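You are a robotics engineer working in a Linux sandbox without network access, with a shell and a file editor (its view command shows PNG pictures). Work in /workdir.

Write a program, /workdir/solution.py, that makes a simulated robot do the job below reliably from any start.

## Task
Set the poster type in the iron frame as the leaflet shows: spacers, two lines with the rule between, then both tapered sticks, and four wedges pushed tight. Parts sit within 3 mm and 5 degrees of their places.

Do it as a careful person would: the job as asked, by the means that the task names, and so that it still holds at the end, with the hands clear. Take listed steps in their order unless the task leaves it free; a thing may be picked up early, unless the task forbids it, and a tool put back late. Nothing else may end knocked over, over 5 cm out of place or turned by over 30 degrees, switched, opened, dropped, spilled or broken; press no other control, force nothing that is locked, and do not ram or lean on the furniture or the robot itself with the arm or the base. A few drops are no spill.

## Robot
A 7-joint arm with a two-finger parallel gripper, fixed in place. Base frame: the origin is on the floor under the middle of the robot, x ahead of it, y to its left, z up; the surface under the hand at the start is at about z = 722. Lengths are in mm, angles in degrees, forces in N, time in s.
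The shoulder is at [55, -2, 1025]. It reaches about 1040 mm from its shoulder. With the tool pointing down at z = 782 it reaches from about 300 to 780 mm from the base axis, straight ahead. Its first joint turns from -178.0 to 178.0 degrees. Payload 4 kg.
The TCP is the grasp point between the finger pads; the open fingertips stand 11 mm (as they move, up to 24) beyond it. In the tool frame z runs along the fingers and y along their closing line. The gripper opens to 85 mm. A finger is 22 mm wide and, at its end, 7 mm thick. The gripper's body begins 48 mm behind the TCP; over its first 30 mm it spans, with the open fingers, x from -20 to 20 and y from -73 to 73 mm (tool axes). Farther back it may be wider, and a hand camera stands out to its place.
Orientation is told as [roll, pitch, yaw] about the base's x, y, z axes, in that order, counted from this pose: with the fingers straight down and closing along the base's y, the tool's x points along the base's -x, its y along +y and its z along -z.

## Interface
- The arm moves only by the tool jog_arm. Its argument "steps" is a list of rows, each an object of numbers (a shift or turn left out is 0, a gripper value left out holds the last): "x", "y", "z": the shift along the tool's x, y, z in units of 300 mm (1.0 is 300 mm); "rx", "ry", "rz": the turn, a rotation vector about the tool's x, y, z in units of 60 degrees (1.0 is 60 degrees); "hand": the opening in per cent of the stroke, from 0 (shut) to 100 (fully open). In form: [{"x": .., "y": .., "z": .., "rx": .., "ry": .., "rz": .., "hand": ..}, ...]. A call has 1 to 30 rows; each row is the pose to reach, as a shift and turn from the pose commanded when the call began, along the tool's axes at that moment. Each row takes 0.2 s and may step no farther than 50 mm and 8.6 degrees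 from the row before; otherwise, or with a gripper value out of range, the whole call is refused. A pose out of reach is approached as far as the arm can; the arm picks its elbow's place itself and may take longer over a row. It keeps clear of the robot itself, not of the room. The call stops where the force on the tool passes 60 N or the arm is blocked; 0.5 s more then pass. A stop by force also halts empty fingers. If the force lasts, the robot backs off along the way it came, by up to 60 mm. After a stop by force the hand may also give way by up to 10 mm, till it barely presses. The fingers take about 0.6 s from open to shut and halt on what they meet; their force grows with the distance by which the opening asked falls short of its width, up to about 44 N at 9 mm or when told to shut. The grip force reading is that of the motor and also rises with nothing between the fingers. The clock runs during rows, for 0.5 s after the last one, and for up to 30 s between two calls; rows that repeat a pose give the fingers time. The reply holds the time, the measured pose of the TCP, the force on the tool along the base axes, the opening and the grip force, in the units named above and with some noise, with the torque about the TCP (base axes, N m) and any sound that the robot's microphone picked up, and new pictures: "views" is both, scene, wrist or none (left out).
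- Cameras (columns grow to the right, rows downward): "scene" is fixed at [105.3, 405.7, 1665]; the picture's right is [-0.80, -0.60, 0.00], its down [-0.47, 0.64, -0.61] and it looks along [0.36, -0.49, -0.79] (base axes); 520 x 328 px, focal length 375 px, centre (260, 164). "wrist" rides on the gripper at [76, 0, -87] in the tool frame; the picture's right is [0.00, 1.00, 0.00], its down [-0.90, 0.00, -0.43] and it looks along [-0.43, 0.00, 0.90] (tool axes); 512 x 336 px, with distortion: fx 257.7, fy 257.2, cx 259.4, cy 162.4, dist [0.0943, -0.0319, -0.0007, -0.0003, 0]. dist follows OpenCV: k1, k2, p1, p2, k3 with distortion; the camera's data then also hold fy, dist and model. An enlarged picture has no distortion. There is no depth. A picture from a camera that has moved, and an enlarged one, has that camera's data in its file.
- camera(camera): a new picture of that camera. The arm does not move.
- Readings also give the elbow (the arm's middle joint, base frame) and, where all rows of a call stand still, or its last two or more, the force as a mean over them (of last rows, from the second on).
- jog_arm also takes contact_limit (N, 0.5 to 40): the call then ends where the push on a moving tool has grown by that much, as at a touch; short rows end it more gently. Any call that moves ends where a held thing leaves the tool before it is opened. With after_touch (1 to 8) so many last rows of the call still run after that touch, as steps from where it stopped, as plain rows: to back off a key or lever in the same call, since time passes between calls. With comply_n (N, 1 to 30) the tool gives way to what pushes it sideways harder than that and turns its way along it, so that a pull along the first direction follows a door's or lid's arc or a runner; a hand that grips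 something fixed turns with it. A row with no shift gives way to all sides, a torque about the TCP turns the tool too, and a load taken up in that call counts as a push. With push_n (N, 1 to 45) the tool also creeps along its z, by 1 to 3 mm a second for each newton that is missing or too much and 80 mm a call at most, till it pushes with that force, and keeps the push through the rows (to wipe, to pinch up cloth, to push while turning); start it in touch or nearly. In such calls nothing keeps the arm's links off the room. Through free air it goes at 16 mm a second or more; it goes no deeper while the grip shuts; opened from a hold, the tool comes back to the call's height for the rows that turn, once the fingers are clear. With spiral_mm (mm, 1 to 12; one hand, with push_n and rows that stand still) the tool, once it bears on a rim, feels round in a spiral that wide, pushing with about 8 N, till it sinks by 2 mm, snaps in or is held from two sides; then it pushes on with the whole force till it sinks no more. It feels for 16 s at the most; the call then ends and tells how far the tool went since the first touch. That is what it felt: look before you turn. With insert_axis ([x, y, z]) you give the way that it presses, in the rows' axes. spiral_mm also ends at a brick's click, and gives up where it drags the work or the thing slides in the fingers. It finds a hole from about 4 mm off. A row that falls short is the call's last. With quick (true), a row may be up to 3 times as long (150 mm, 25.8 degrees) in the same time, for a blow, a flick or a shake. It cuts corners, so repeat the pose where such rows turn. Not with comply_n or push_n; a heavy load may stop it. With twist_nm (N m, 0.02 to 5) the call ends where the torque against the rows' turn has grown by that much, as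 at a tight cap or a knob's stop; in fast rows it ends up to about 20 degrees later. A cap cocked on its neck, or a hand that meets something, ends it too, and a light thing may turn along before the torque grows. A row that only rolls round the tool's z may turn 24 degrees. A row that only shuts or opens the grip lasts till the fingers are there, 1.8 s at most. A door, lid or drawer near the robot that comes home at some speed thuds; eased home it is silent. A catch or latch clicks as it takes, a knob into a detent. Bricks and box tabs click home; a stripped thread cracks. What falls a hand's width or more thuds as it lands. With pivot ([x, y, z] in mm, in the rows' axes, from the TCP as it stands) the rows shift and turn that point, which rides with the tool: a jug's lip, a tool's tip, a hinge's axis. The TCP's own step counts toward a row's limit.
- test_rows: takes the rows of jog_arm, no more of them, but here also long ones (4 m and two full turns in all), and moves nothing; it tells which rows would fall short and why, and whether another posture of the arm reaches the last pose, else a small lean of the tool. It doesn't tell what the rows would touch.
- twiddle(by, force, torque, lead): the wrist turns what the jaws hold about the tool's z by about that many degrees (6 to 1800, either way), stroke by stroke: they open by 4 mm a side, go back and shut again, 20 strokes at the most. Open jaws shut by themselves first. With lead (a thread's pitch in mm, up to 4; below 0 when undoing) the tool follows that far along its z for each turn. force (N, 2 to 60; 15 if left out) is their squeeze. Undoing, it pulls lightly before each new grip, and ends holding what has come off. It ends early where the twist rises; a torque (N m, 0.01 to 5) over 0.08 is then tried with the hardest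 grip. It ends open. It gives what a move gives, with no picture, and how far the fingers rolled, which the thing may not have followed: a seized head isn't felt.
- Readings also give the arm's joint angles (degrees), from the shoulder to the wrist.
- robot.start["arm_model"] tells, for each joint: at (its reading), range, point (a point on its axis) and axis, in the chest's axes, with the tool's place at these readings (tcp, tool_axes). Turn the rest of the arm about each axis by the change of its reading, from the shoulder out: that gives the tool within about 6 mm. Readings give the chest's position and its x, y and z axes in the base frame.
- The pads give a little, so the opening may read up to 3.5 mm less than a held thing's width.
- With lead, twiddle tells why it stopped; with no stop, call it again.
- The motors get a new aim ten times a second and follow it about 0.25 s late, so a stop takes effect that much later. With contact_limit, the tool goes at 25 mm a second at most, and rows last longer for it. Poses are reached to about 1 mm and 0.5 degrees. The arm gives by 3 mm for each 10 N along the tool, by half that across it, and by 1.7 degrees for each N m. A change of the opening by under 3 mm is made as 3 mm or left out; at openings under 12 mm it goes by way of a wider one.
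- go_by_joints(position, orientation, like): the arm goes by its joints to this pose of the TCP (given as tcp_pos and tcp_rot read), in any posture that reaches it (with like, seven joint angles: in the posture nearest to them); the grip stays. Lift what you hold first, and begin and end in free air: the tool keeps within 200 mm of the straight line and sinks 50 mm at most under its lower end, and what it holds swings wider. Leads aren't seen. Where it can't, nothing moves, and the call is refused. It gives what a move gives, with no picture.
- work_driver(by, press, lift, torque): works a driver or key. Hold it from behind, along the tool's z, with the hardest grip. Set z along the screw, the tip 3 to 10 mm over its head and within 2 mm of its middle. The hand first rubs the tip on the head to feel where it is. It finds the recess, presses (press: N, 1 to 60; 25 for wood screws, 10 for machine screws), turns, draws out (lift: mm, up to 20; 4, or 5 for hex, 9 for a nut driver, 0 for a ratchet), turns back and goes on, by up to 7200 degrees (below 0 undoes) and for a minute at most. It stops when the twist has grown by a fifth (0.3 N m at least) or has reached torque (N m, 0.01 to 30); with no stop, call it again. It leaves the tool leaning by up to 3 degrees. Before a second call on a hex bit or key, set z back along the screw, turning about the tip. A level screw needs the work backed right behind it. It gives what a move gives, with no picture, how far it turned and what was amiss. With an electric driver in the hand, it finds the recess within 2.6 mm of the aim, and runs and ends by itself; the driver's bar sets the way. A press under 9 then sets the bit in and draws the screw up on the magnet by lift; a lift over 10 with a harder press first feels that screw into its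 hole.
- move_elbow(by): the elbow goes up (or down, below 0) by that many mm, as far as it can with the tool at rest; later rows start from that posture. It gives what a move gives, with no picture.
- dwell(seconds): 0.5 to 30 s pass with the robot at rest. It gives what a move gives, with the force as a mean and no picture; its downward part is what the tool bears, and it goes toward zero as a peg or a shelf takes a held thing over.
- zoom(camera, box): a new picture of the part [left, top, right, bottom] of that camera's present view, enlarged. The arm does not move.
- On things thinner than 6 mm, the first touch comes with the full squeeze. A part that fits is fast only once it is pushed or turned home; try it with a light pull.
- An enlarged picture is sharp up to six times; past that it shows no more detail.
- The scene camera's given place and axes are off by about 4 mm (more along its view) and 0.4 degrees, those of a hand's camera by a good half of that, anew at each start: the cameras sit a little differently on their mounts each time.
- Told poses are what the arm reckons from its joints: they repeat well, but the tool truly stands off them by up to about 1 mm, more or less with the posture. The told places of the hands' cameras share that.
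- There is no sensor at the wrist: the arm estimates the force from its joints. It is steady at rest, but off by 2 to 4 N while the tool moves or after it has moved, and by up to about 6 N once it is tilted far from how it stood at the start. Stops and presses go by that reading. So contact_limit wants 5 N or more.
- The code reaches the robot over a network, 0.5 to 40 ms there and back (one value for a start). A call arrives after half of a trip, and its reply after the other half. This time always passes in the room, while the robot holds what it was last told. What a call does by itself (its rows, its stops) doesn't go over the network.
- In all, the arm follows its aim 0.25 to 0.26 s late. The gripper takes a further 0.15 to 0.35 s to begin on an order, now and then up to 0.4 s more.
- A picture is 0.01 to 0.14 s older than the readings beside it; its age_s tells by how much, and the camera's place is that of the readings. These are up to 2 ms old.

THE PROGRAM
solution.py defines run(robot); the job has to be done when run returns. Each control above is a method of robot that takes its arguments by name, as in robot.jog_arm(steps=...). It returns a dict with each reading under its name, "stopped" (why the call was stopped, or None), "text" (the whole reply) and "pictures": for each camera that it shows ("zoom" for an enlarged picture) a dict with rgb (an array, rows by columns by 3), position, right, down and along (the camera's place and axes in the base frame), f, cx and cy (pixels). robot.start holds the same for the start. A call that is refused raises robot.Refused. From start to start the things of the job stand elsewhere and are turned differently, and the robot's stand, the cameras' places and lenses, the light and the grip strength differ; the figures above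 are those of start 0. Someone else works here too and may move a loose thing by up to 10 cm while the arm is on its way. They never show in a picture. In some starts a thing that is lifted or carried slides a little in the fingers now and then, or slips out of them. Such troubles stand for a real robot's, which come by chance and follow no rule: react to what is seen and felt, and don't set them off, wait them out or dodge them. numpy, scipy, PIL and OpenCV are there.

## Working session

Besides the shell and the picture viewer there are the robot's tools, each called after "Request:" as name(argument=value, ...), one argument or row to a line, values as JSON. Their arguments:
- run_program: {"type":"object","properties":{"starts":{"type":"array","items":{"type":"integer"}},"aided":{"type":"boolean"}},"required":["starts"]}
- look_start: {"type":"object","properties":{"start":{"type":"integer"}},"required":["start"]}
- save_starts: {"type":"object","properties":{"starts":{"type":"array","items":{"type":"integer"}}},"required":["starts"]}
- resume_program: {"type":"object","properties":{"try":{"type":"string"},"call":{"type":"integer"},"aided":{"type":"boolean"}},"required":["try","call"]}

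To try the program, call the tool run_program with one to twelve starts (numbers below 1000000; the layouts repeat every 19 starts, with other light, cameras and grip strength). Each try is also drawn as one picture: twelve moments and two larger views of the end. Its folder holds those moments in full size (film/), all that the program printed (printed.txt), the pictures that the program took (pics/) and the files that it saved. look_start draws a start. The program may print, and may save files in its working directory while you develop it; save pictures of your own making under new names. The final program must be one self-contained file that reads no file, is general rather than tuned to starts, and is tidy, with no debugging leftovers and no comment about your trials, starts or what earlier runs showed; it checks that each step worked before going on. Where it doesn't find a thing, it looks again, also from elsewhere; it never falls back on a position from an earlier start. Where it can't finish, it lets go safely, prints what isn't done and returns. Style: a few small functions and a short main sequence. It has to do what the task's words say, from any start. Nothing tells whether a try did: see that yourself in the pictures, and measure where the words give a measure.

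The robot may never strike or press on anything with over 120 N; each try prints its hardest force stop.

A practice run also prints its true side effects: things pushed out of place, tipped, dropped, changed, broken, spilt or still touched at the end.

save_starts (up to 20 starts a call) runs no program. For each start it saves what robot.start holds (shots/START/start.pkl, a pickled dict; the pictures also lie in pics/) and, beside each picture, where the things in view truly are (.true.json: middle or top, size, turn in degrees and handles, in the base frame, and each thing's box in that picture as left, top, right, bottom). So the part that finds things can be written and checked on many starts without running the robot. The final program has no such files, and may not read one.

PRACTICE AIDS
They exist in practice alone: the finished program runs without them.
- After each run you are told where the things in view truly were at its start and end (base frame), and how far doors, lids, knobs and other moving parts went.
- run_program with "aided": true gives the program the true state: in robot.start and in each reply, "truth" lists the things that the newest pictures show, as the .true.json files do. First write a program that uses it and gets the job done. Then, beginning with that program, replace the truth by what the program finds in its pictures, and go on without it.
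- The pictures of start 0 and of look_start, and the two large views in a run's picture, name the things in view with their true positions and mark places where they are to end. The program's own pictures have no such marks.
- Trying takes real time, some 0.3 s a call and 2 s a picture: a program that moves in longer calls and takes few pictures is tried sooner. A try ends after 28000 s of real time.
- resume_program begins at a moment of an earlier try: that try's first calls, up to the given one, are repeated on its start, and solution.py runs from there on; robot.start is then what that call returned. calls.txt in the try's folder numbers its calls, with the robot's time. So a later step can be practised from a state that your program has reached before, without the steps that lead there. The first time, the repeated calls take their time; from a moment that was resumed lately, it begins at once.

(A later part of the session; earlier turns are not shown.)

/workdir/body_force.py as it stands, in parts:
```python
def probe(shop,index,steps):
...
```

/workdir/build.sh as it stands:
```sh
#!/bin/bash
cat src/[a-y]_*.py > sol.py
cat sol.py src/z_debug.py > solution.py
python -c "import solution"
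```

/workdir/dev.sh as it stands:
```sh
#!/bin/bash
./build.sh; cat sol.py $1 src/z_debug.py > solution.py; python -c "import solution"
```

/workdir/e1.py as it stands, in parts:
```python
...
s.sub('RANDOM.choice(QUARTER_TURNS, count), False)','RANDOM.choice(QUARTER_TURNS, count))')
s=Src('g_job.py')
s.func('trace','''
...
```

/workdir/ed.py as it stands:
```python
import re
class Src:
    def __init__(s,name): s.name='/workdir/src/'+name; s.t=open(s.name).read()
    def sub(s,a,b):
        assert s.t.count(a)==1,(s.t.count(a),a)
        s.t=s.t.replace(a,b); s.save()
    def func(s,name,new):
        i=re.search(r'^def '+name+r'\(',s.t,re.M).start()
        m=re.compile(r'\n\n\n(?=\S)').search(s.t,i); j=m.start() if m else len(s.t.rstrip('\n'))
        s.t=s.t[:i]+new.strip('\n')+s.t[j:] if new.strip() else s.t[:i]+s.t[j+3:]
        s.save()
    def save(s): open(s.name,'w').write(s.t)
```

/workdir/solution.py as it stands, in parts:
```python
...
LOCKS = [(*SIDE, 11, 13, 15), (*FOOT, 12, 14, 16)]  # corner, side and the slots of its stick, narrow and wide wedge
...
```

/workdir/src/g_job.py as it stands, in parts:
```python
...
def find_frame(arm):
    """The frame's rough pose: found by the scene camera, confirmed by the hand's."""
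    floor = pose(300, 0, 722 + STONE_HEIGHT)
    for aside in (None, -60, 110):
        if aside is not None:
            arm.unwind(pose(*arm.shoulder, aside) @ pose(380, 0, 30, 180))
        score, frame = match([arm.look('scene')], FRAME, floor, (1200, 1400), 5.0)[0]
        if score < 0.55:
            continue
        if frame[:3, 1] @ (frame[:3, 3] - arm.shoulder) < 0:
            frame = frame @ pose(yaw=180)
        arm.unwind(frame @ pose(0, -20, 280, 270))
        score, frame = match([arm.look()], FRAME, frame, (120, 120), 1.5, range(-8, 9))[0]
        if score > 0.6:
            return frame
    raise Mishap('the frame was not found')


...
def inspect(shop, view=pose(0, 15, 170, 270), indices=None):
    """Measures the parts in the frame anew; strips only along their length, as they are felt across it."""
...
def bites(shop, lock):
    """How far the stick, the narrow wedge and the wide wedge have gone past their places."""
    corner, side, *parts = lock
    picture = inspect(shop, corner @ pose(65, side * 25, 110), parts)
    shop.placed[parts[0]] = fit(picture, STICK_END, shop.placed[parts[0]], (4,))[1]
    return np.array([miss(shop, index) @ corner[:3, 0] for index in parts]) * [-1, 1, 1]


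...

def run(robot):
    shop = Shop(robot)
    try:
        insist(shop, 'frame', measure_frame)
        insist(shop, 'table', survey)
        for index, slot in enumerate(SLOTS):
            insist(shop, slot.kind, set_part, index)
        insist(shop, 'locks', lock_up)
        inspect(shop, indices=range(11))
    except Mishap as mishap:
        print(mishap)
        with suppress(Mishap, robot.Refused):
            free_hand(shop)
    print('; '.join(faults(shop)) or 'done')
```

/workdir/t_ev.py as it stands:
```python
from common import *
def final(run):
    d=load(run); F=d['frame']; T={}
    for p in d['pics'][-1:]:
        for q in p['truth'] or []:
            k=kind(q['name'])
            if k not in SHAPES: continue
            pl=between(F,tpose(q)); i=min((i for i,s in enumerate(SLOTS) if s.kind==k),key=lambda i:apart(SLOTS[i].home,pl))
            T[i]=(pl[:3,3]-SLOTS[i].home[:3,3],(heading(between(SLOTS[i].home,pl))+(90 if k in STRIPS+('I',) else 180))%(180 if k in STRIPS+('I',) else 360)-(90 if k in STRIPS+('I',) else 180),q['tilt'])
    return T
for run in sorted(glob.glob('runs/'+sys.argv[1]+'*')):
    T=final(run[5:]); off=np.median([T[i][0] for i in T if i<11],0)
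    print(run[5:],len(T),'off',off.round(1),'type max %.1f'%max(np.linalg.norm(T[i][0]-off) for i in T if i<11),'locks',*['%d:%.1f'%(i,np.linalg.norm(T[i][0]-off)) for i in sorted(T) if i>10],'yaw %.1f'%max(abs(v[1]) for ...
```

```bash
cd /workdir && export OMP_NUM_THREADS=1; python - <<'EOF'
from ed import Src
Src('g_job.py').sub("for aside in (None, -60, 110):","for aside in (None, -60, 60):")
t=open('body_force.py').read()
t=t[:t.index('def run(robot)')]+'''_job=run
def run(robot):
    _job(robot); shop=_S['shop']
    for lock in LOCKS: print(bites(shop,lock))
    probe(shop,15,[-1]*7+[1]*7); print(bites(shop,LOCKS[0]))
    probe(shop,16,[-1]*7+[1]*7); print(bites(shop,LOCKS[1]))
    probe(shop,15,[1]*10); print(bites(shop,LOCKS[0]))
    probe(shop,16,[1]*10); print(bites(shop,LOCKS[1]))
    inspect(shop)
'''
open('body_force.py','w').write(t)
EOF
./dev.sh body_force.py && tail -n 100 solution.py | head -32
```

```text
    except Mishap as mishap:
        print(mishap)
        with suppress(Mishap, robot.Refused):
            free_hand(shop)
    print('; '.join(faults(shop)) or 'done')
def probe(shop,index,steps):
    arm, slot = shop.arm, SLOTS[index]
    ahead = shop.frame[:3, :3] @ slot.push
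    zero = (shop.frame @ slot.home @ slot.grip)[:3, 3] @ ahead
    reach_down(shop, shifted(shop.frame @ slot.home, -(miss(shop, index) @ slot.push) * ahead) @ slot.grip, 42, 52)
    arm.fingers(0); out=[]
    h0=arm.hand.copy()
    from_=0
    for d in steps:
        # rows are shifts from the commanded pose
        s=between(arm.hand@TOOL,shifted(arm.hand,d*ahead)@TOOL)[:3,3]/300
        r=arm.robot.jog_arm(steps=[dict(x=float(s[0]),y=float(s[1]),z=float(s[2]))]*4); arm.note(r)
        out.append('%.1f:%.1f'%(apply(arm.hand, [[0, 0, 3 - tip(42)]])[0] @ ahead-zero,-np.dot(r.get('mean force',r['wrist_force']),ahead)))
    print(index,*out)
    arm.fingers(52)
    arm.glide(shop.raised(arm.hand), step=20)
_job=run
def run(robot):
    _job(robot); shop=_S['shop']
    for lock in LOCKS: print(bites(shop,lock))
    probe(shop,15,[-1]*7+[1]*7); print(bites(shop,LOCKS[0]))
    probe(shop,16,[-1]*7+[1]*7); print(bites(shop,LOCKS[1]))
    probe(shop,15,[1]*10); print(bites(shop,LOCKS[0]))
    probe(shop,16,[1]*10); print(bites(shop,LOCKS[1]))
    inspect(shop)

# ======== development logging (not part of the final program)
```

Request:
run_program(
  starts=[148,149,150,151],
  aided=true,
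)

```text
start 148: the program ran to its end; ended at 1622 s after 878 calls; force stops 0; side effects: none; picture: runs/024_start148/film.png
truly, at the start (base frame, mm): long spacer middle [606.0, -294.0, 731.0], turned -91.0 degrees; short spacer middle [479.0, 230.0, 731.0], turned -85.0 degrees; letter c block middle [574.0, 375.0, 734.0], turned 172.0 degrees; letter l block middle [671.0, 158.0, 734.0], turned -50.0 degrees; letter a block middle [551.0, 191.0, 734.0], turned -28.0 degrees; letter y block middle [425.0, 492.0, 734.0], turned -101.0 degrees; ampersand block middle [682.0, 377.0, 734.0], turned 56.0 degrees; letter i block middle [371.0, 395.0, 734.0], turned -173.0 degrees; letter n block middle [333.0, 38.0, 734.0], turned -136.0 degrees; letter k block middle [410.0, 310.0, 734.0], turned 54.0 degrees; brass rule middle [555.0, -290.0, 734.0], turned -88.0 degrees; tapered stick middle [513.0, -246.0, 731.0], turned -88.0 degrees; tapered stick middle [449.0, -297.0, 731.0], turned 79.0 degrees; wide wedge middle [291.0, -57.0, 731.0], turned 0.0 degrees; wide wedge middle [323.0, -244.0, 731.0], turned -20.0 degrees; narrow wedge middle [382.0, -250.0, 731.0], turned 92.0 degrees
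truly, at the end (base frame, mm): long spacer middle [588.0, 18.0, 756.0], turned 90.0 degrees; short spacer middle [526.0, 94.0, 756.0], turned 180.0 degrees; letter c block middle [555.0, -46.0, 758.0], turned -90.0 degrees; letter l block middle [555.0, -12.0, 758.0], turned -90.0 degrees; letter a block middle [555.0, 25.0, 758.0], turned -90.0 degrees; letter y block middle [555.0, 67.0, 758.0], turned -90.0 degrees; ampersand block middle [497.0, -40.0, 758.0], turned -90.0 degrees; letter i block middle [497.0, -5.0, 758.0], turned -90.0 degrees; letter n block middle [497.0, 28.0, 758.0], turned -90.0 degrees; letter k block middle [497.0, 69.0, 758.0], turned -90.0 degrees; brass rule middle [526.0, 11.0, 758.0], turned 90.0 degrees; tapered stick middle [463.0, 20.0, 756.0], turned -86.0 degrees; tapered stick middle [514.0, -74.0, 756.0], turned 176.0 degrees; wide wedge middle [443.0, -12.0, 756.0], turned 94.0 degrees; wide wedge middle [482.0, -94.0, 756.0], turned -4.0 degrees; narrow wedge middle [550.0, -99.0, 756.0], turned -4.0 degrees
rule: stopped in row 4: the held thing left the tool; the commanded pose is now the measured one
&: stopped in row 8: the held thing left the tool; the commanded pose is now the measured one
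done
[0.8 0.8 1.6]
[0.9 1.4 1.5]
15 1.1:-2.4 1.0:-2.8 -1.6:-1.2 -2.1:-2.5 -3.5:-2.0 -4.0:-3.0 -5.7:-2.2 -5.2:-1.4 -3.7:-1.8 -3.0:-1.5 -1.3:-0.8 -0.8:-0.6 0.3:0.0 0.8:2.0
[1.  0.  0.9]
16 0.9:0.9 -0.4:0.2 -1.2:0.6 -2.3:0.8 -3.2:0.5 -4.5:0.0 -4.5:-0.0 -4.5:-0.0 -3.2:0.7 -2.4:1.2 -0.9:1.3 -0.9:1.2 0.4:1.4 0.5:2.9
[0.4 0.8 1. ]
15 1.0:0.6 1.4:2.6 2.0:3.1 2.7:3.1 4.1:3.1 4.3:3.9 4.4:5.0 4.7:7.1 4.9:7.3 5.1:9.4
[-2.2 -0.2  5.2]
16 0.9:5.1 1.0:6.2 1.4:7.4 1.8:8.5 2.3:9.3 3.3:8.9 3.6:9.8 3.6:12.1 3.8:12.2 4.0:14.3
[-1.9  0.5  4. ]
calls 878 pics 140 real 4988

start 149: the program ran to its end; ended at 1799 s after 972 calls; force stops 0; side effects: none; picture: runs/024_start149/film.png
truly, at the start (base frame, mm): long spacer middle [736.0, 281.0, 731.0], turned -52.0 degrees; short spacer middle [247.0, 337.0, 731.0], turned -81.0 degrees; letter c block middle [301.0, 634.0, 734.0], turned 138.0 degrees; letter l block middle [128.0, 590.0, 734.0], turned 98.0 degrees; letter a block middle [315.0, 522.0, 734.0], turned -84.0 degrees; letter y block middle [450.0, 757.0, 734.0], turned 61.0 degrees; ampersand block middle [323.0, 756.0, 734.0], turned 141.0 degrees; letter i block middle [212.0, 449.0, 734.0], turned -107.0 degrees; letter n block middle [30.0, 582.0, 734.0], turned -28.0 degrees; letter k block middle [196.0, 647.0, 734.0], turned -133.0 degrees; brass rule middle [702.0, 252.0, 734.0], turned -45.0 degrees; tapered stick middle [682.0, 197.0, 731.0], turned -34.0 degrees; tapered stick middle [612.0, 166.0, 731.0], turned 133.0 degrees; wide wedge middle [464.0, 145.0, 731.0], turned 1.0 degrees; wide wedge middle [524.0, 79.0, 731.0], turned 46.0 degrees; narrow wedge middle [585.0, 77.0, 731.0], turned 48.0 degrees
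truly, at the end (base frame, mm): long spacer middle [509.0, 464.0, 756.0], turned 135.0 degrees; short spacer middle [411.0, 474.0, 756.0], turned -135.0 degrees; letter c block middle [531.0, 396.0, 758.0], turned -45.0 degrees; letter l block middle [507.0, 420.0, 758.0], turned -45.0 degrees; letter a block middle [480.0, 446.0, 758.0], turned -45.0 degrees; letter y block middle [451.0, 475.0, 758.0], turned -45.0 degrees; ampersand block middle [486.0, 359.0, 758.0], turned -45.0 degrees; letter i block middle [461.0, 383.0, 758.0], turned -45.0 degrees; letter n block middle [438.0, 407.0, 758.0], turned -45.0 degrees; letter k block middle [409.0, 436.0, 758.0], turned -45.0 degrees; brass rule middle [470.0, 415.0, 758.0], turned -45.0 degrees; tapered stick middle [419.0, 377.0, 756.0], turned -41.0 degrees; tapered stick middle [522.0, 346.0, 755.0], turned -140.0 degrees; wide wedge middle [428.0, 341.0, 756.0], turned 139.0 degrees; wide wedge middle [513.0, 310.0, 756.0], turned 41.0 degrees; narrow wedge middle [565.0, 355.0, 756.0], turned 41.0 degrees
long spacer: a finger met something
long spacer: stopped in row 6: the held thing left the tool; the commanded pose is now the measured one
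C: stopped in row 10: the held thing left the tool; the commanded pose is now the measured one
done
[2.1 1.3 1. ]
[0.7 1.5 1.2]
15 -0.8:1.4 -0.8:1.6 -1.9:0.9 -3.2:1.1 -3.2:1.1 -4.4:1.2 -6.2:1.4 -5.5:1.8 -4.5:2.0 -2.7:1.6 -2.3:1.2 -1.8:2.1 -0.1:1.5 1.2:0.8
[1.8 1.4 1.5]
16 0.9:0.2 -0.6:-0.0 -2.0:0.8 -3.5:0.8 -3.4:0.9 -4.8:0.5 -5.7:0.5 -4.7:1.1 -3.1:1.4 -3.2:1.4 -1.8:1.6 -1.3:2.7 0.3:1.7 0.4:2.5
[0.2 1.1 0.7]
15 1.4:2.8 1.6:5.2 1.8:6.7 2.1:7.6 2.4:8.9 2.9:9.8 5.5:7.9 5.7:8.3 5.9:10.5 6.1:11.8
[-2.1  0.2  5.9]
16 0.7:2.3 0.9:3.3 1.9:3.0 2.1:3.3 2.8:4.2 2.9:5.1 3.1:6.1 3.5:6.8 3.6:7.9 3.9:9.5
[-1.9  0.6  3.8]
calls 972 pics 168 real 5753

start 150: the program ran to its end; ended at 1318 s after 761 calls; force stops 0; side effects: none; picture: runs/024_start150/film.png
truly, at the start (base frame, mm): long spacer middle [631.0, -263.0, 731.0], turned -64.0 degrees; short spacer middle [361.0, 238.0, 731.0], turned 51.0 degrees; letter c block middle [458.0, 332.0, 734.0], turned -7.0 degrees; letter l block middle [526.0, 426.0, 734.0], turned 2.0 degrees; letter a block middle [629.0, 331.0, 734.0], turned -70.0 degrees; letter y block middle [749.0, 415.0, 734.0], turned 87.0 degrees; ampersand block middle [593.0, 502.0, 734.0], turned -79.0 degrees; letter i block middle [295.0, 397.0, 734.0], turned 166.0 degrees; letter n block middle [339.0, 76.0, 734.0], turned -146.0 degrees; letter k block middle [386.0, 406.0, 734.0], turned 169.0 degrees; brass rule middle [562.0, -211.0, 734.0], turned -93.0 degrees; tapered stick middle [517.0, -245.0, 731.0], turned -92.0 degrees; tapered stick middle [445.0, -224.0, 731.0], turned 88.0 degrees; wide wedge middle [344.0, -87.0, 731.0], turned 28.0 degrees; wide wedge middle [335.0, -211.0, 731.0], turned -38.0 degrees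; narrow wedge middle [390.0, -270.0, 731.0], turned 96.0 degrees
truly, at the end (base frame, mm): long spacer middle [588.0, 68.0, 756.0], turned 90.0 degrees; short spacer middle [526.0, 144.0, 756.0], turned 0.0 degrees; letter c block middle [555.0, 4.0, 758.0], turned -90.0 degrees; letter l block middle [555.0, 38.0, 758.0], turned -90.0 degrees; letter a block middle [555.0, 75.0, 758.0], turned -90.0 degrees; letter y block middle [555.0, 117.0, 758.0], turned -90.0 degrees; ampersand block middle [497.0, 10.0, 758.0], turned -90.0 degrees; letter i block middle [497.0, 45.0, 758.0], turned -90.0 degrees; letter n block middle [497.0, 78.0, 758.0], turned -90.0 degrees; letter k block middle [497.0, 119.0, 758.0], turned -90.0 degrees; brass rule middle [526.0, 61.0, 758.0], turned 90.0 degrees; tapered stick middle [463.0, 70.0, 756.0], turned -86.0 degrees; tapered stick middle [514.0, -24.0, 756.0], turned 175.0 degrees; wide wedge middle [482.0, -44.0, 756.0], turned -4.0 degrees; wide wedge middle [443.0, 38.0, 756.0], turned 94.0 degrees; narrow wedge middle [438.0, 108.0, 756.0], turned 94.0 degrees
&: stopped in row 6: the held thing left the tool; the commanded pose is now the measured one
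done
[1.8 1.7 1.4]
[0.7 1.  1. ]
15 1.0:0.1 -0.3:-1.1 -1.2:-1.3 -2.5:-1.5 -3.5:-1.2 -4.9:-1.4 -5.7:-0.9 -4.7:-0.5 -3.9:-1.2 -2.8:-2.1 -2.1:-0.9 -0.8:-0.0 0.1:0.6 0.6:1.2
[1.4 1.1 1.2]
16 0.9:-2.3 0.9:-2.2 -2.3:-0.1 -2.4:-1.2 -4.3:-1.5 -4.5:-1.7 -6.1:-1.0 -5.1:0.1 -4.6:0.8 -3.1:1.2 -2.5:0.6 -1.6:1.1 -0.4:1.2 0.3:0.8
[0.7 0.8 0.8]
15 1.5:1.6 1.6:3.1 1.9:4.4 2.2:5.3 2.5:6.8 2.9:6.9 3.2:8.2 3.7:8.8 5.9:8.7 6.1:9.2
[-2.1  1.1  5.8]
16 0.6:1.9 0.8:3.4 1.1:4.3 2.5:4.4 3.1:4.9 3.5:5.9 3.6:6.2 4.0:8.2 4.3:9.6 4.4:10.6
[-2.4  0.7  4.5]
calls 761 pics 120 real 4249

start 151: the program ran to its end; ended at 1363 s after 757 calls; force stops 0; side effects: none; picture: runs/024_start151/film.png
truly, at the start (base frame, mm): long spacer middle [711.0, 295.0, 731.0], turned -62.0 degrees; short spacer middle [218.0, 510.0, 731.0], turned -35.0 degrees; letter c block middle [133.0, 429.0, 734.0], turned 31.0 degrees; letter l block middle [200.0, 629.0, 734.0], turned -28.0 degrees; letter a block middle [109.0, 530.0, 734.0], turned -133.0 degrees; letter y block middle [280.0, 302.0, 734.0], turned -103.0 degrees; ampersand block middle [339.0, 616.0, 734.0], turned -127.0 degrees; letter i block middle [414.0, 806.0, 734.0], turned -137.0 degrees; letter n block middle [127.0, 778.0, 734.0], turned -141.0 degrees; letter k block middle [13.0, 543.0, 734.0], turned -140.0 degrees; brass rule middle [662.0, 270.0, 734.0], turned -45.0 degrees; tapered stick middle [620.0, 233.0, 731.0], turned -45.0 degrees; tapered stick middle [598.0, 175.0, 731.0], turned 135.0 degrees; wide wedge middle [443.0, 206.0, 731.0], turned 38.0 degrees; wide wedge middle [403.0, 151.0, 731.0], turned 32.0 degrees; narrow wedge middle [501.0, 159.0, 731.0], turned 55.0 degrees
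truly, at the end (base frame, mm): long spacer middle [473.0, 499.0, 756.0], turned 135.0 degrees; short spacer middle [376.0, 510.0, 756.0], turned -135.0 degrees; letter c block middle [496.0, 431.0, 758.0], turned -45.0 degrees; letter l block middle [471.0, 455.0, 758.0], turned -45.0 degrees; letter a block middle [445.0, 482.0, 758.0], turned -45.0 degrees; letter y block middle [416.0, 511.0, 758.0], turned -45.0 degrees; ampersand block middle [451.0, 394.0, 758.0], turned -45.0 degrees; letter i block middle [426.0, 419.0, 758.0], turned -45.0 degrees; letter n block middle [402.0, 442.0, 758.0], turned -45.0 degrees; letter k block middle [373.0, 471.0, 758.0], turned -45.0 degrees; brass rule middle [435.0, 451.0, 758.0], turned 135.0 degrees; tapered stick middle [383.0, 413.0, 756.0], turned -41.0 degrees; tapered stick middle [486.0, 382.0, 756.0], turned -139.0 degrees; wide wedge middle [478.0, 346.0, 756.0], turned 41.0 degrees; wide wedge middle [392.0, 376.0, 756.0], turned 139.0 degrees; narrow wedge middle [339.0, 422.0, 756.0], turned 139.0 degrees
rule: stopped in row 4: the held thing left the tool; the commanded pose is now the measured one
done
[0.9 1.4 1.6]
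[0.4 1.8 1.6]
15 0.5:-1.0 -0.2:-1.5 -1.3:-1.8 -2.0:-1.8 -3.5:-1.8 -4.2:-2.0 -5.1:-2.1 -5.1:-1.8 -3.8:0.1 -2.4:-0.4 -2.5:0.2 -1.1:1.0 0.3:0.6 1.2:1.5
[1.1 1.  1.2]
16 1.2:-0.0 -0.5:-0.9 -1.2:-1.1 -2.9:-1.0 -2.9:-1.0 -3.9:-1.7 -5.0:-1.7 -4.3:-0.5 -3.8:-0.2 -3.1:0.0 -1.5:0.3 -0.6:0.4 0.7:0.5 1.1:1.2
[0.3 1.3 1.3]
15 1.6:2.5 1.8:4.6 2.1:5.8 2.4:6.7 2.9:8.4 3.3:8.5 5.3:8.0 5.5:9.1 5.7:10.5 6.2:10.5
[-2.3  0.8  5.9]
16 0.9:2.3 1.1:3.5 1.3:4.2 2.0:4.9 2.4:5.3 3.2:5.6 3.4:7.2 3.6:8.4 3.7:8.3 4.1:10.2
[-2.2  1.1  4.1]
calls 757 pics 119 real 4406
```

```bash
cd /workdir; export OMP_NUM_THREADS=1; ls runs/024_start148 runs/024_start148/film | tr '\n' ' '; python - <<'EOF'
from ed import Src
s=Src('g_job.py')
s.sub("""    except Mishap as mishap:
        print(mishap)
""","""    except (Mishap, robot.Refused) as mishap:
        print(mishap)
""")
EOF
./build.sh; for r in 024_start148 024_start149 024_start151; do echo == $r; grep -nE "^ *(!|> (take|put_aside|examine|trace|check_ridge|survey))|< search|held Grip" runs/$r/log.txt | grep -A9 '! set_part' | cut -c1-190 | head -36; done
```

```text
runs/024_start148: calls.txt film film.png keep.pkl log.txt pics printed.txt solution.py  runs/024_start148/film: 00_0s.png 01_35s.png 02_114s.png 03_163s.png 04_257s.png 05_356s.png 06_569s.png 07_791s.png 08_978s.png 09_1143s.png 10_1406s.png 11_1622s.png == 024_start148
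358:! set_part Mishap('stopped in row 4: the held thing left the tool; the commanded pose is now the measured one')
366:> survey 
396:  > trace  [[,,,,,],[,,,,,]] rule[252.1  36.8  50.   90.    0.    0. ]False
398:    < search [0.57,[ 270.8   60.4  -19.  -168.9   -0.   -90. ]]
400:    < search [0.60,[ 275.1   38.8  -18.8 -169.    -0.    90. ]]
402:    < search [0.60,[ 275.1   38.9  -18.9 -169.     0.    90. ]]
404:    < search [0.57,[270.8  60.5 -19.1  11.2  -0.   90. ]]
407:  > take  rule
409:      > examine  rule[ 275.1   38.8  -18.8 -169.    -0.    90. ]False
421:        < search [0.63,[272.2  60.5 -20.4  11.2  -0.   90. ]]
--
770:! set_part Mishap('stopped in row 8: the held thing left the tool; the commanded pose is now the measured one')
778:> survey 
808:  > trace  [[,,,,,],[,,,,,]] &[-209.5   36.3   50.    90.     0.     0. ]False
810:    < search [0.81,[-252.4   46.7  -24.    90.3    0.    -0. ]]
812:    < search [0.83,[-252.2   47.   -24.    90.4   -0.     0. ]]
814:    < search [0.83,[-252.2   47.   -24.1   90.5   -0.    -0. ]]
816:    < search [0.36,[ -4.8 -12.3  46.8 -87.   88.9  88.2]]
819:  > take  &
821:      > examine  &[-252.2   47.   -24.1   90.5   -0.    -0. ]False
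832:        < search [0.88,[-252.3   46.9  -24.1   90.3    0.    -0. ]]
== 024_start149
109:! set_part Mishap('a finger met something')
117:> survey 
148:  > trace  [[,,,,,],[,,,,,]] long spacer[440.7 -99.4 -24.5 119.6  -0.   -0. ]False
150:    < search [0.53,[ 472.7 -188.1  -22.3  119.6    0.    -0. ]]
152:    < search [0.55,[ 472.6 -188.   -22.3  -60.4   -0.     0. ]]
154:    < search [0.36,[132.9 -27.2  -0.  -89.9   0.    0. ]]
156:    < search [0.20,[296.  -16.6 -17.5  15.1  -0.   90. ]]
159:  > take  long spacer
161:      > examine  long spacer[ 472.6 -188.   -22.3  -60.4   -0.     0. ]False
173:        < search [0.59,[ 473.3 -188.1  -24.5  -60.7    0.     0. ]]
--
183:! set_part Mishap('stopped in row 6: the held thing left the tool; the commanded pose is now the measured one')
191:> survey 
221:  > trace  [[,,,,,],[,,,,,]] long spacer[ 472.8 -188.5   50.    45.     0.     0. ]False
223:    < search [0.56,[ 471.3 -189.   -22.9  -61.5   -0.    -0. ]]
225:    < search [0.56,[ 471.3 -189.   -22.8  118.5    0.     0. ]]
227:    < search [0.37,[133.4 -27.2  -0.1 -90.2   0.    0. ]]
229:    < search [0.36,[133.5 -27.2  -0.   89.8   0.    0. ]]
232:  > take  long spacer
234:      > examine  long spacer[ 471.3 -189.   -22.8  118.5    0.     0. ]False
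245:        < search [0.59,[ 471.7 -189.1  -24.4  118.1   -0.     0. ]]
--
498:! set_part Mishap('stopped in row 10: the held thing left the tool; the commanded pose is now the measured one')
506:> survey 
536:  > trace  [[,,,,,],[,,,,,]] C[-166.6   39.9   50.    45.     0.     0. ]False
538:    < search [0.53,[-195.    47.2   -4.8  172.6  -90.     0. ]]
540:    < search [0.53,[-195.    47.2   -4.8  172.7  -90.     0. ]]
542:    < search [0.38,[  50.9   38.2   29.1 -165.9  -40.7  157.5]]
545:  > take  C
547:      > examine  C[-195.    47.2   -4.8  172.6  -90.     0. ]False
560:        < search [0.59,[-195.    47.4   -6.   -97.4  -90.   -90.6]]
569:  > put_aside 
== 024_start151
329:! set_part Mishap('stopped in row 4: the held thing left the tool; the commanded pose is now the measured one')
337:> survey 
367:  > trace  [[,,,,,],[,,,,,]] rule[274.8  47.   50.   45.    0.    0. ]False
369:    < search [0.41,[ 274.3   47.8  -25.  -179.1    0.     0. ]]
371:    < search [0.42,[274.4  47.7 -24.9   1.    0.   -0. ]]
373:    < search [0.41,[274.3  47.7 -24.8   1.    0.   -0. ]]
375:    < search [0.28,[258.5  47.6 -25.    1.3   0.   -0. ]]
378:  > take  rule
380:      > examine  rule[274.4  47.7 -24.9   1.    0.   -0. ]False
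391:        < search [0.46,[ 275.    47.4  -25.  -178.9    0.    -0. ]]
```

```bash
cd /workdir && export OMP_NUM_THREADS=1; python t_ev.py 024; grep -A3 "> check_ridge" runs/024_*/log.txt | cut -c1-220; grep -n "put_aside\|> take  rule" runs/024_start148/log.txt | head; cp sol.py solution.py; python -c "import solution"; grep -nE "open\(|pickle|truth|debug|_log|start [0-9]|trial " solution.py; wc -l solution.py; tail -50 solution.py
```

```text
024_start148 16 off [ 0.7 -0.1  0.4] type max 0.7 locks 11:2.4 12:1.4 13:0.5 15:5.0 16:4.0 yaw 0.1 tilt 1
024_start149 16 off [0.1 0.4 0.3] type max 0.8 locks 11:1.7 12:1.6 13:0.6 15:4.5 16:4.4 yaw 0.9 tilt 0
024_start150 16 off [ 1.  -0.2  0.1] type max 0.7 locks 11:2.3 12:1.4 14:0.6 15:4.9 16:4.1 yaw 0.9 tilt 1
024_start151 16 off [0.1 0.1 0. ] type max 0.7 locks 11:1.8 12:2.3 14:1.0 15:5.2 16:4.5 yaw 0.1 tilt 1
runs/024_start148/log.txt:  > check_ridge 
runs/024_start148/log.txt-    #343 pic 66
runs/024_start148/log.txt-    held Grip([440.  -69.6   7.1 -60.1   0.    0. ] held=[   0.5    0.    -8.7 -180.     0.  -180. ] w=8.0 o=22 False up=[ 0.  0. -1.])
runs/024_start148/log.txt-  > put_aside 
--
runs/024_start148/log.txt:  > check_ridge 
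runs/024_start148/log.txt-    #397 pic 70
runs/024_start148/log.txt-    held Grip([439.6  -9.6   5.3 -59.8  -0.    0. ] held=[  -0.2    0.   -30.  -180.     0.     0. ] w=8.0 o=22 True up=[0. 0. 1.])
runs/024_start148/log.txt-  > put_in  rule
--
runs/024_start151/log.txt:  > check_ridge 
runs/024_start151/log.txt-    #266 pic 62
runs/024_start151/log.txt-    held Grip([ 275.    47.4    5.3 -178.9    0.    -0. ] held=[  0.1   0.  -31.7   0.    0.   -0. ] w=8.0 o=22 True up=[0. 0. 1.])
runs/024_start151/log.txt-  > put_in  rule
81:  > put_aside 
345:  > take  rule
407:  > take  rule
431:  > put_aside 
439:  > take  rule
448:  > put_aside 
457:  > take  rule
466:  > put_aside 
474:  > take  rule
501:  > put_aside 
1425 solution.py
        lost = pose(*(arm.hand @ grip.held)[:2, 3], shop.frame[2, 3] + 50)
        shop.loose.append(Part(grip.slot.kind, lost, False))
        shop.load = None
    if shop.frame is None:
        return arm.glide(shifted(arm.hand, max(0, 900 - arm.hand[2, 3]) * UP), step=20)
    arm.glide(shifted(arm.hand, max(0, shop.raised(arm.hand)[2, 3] - arm.hand[2, 3]) * UP), step=20)
    if shop.load:
        put_aside(shop)


def insist(shop, name, step, *arguments):
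    """Does a step; after a mishap, frees the hand, looks over the table and tries again."""
    for attempt in range(7):
        try:
            if attempt:
                free_hand(shop)
            if attempt and shop.leaflet is not None:
                inspect(shop)
                survey(shop)
            return step(shop, *arguments)
        except (Mishap, shop.arm.robot.Refused) as mishap:
            print(f'{name}: {mishap}')
    raise Mishap(f'gave up on the {name}')


def faults(shop):
    """What is not as the leaflet shows, by the last measurements."""
    for index, slot in enumerate(SLOTS):
        if index not in shop.placed:
            yield f'the {slot.kind} is not set'
        elif not shop.seen.get(index):
            yield f'the {slot.kind} is not seen in its place'
        elif not alike(shop.frame @ slot.home, shop.placed[index], 3, 5):
            yield f'the {slot.kind} is out of its place'


def run(robot):
    shop = Shop(robot)
    try:
        insist(shop, 'frame', measure_frame)
        insist(shop, 'table', survey)
        for index, slot in enumerate(SLOTS):
            insist(shop, slot.kind, set_part, index)
        insist(shop, 'locks', lock_up)
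        inspect(shop, indices=range(11))
    except (Mishap, robot.Refused) as mishap:
        print(mishap)
        with suppress(Mishap, robot.Refused):
            free_hand(shop)
    print('; '.join(faults(shop)) or 'done')
```

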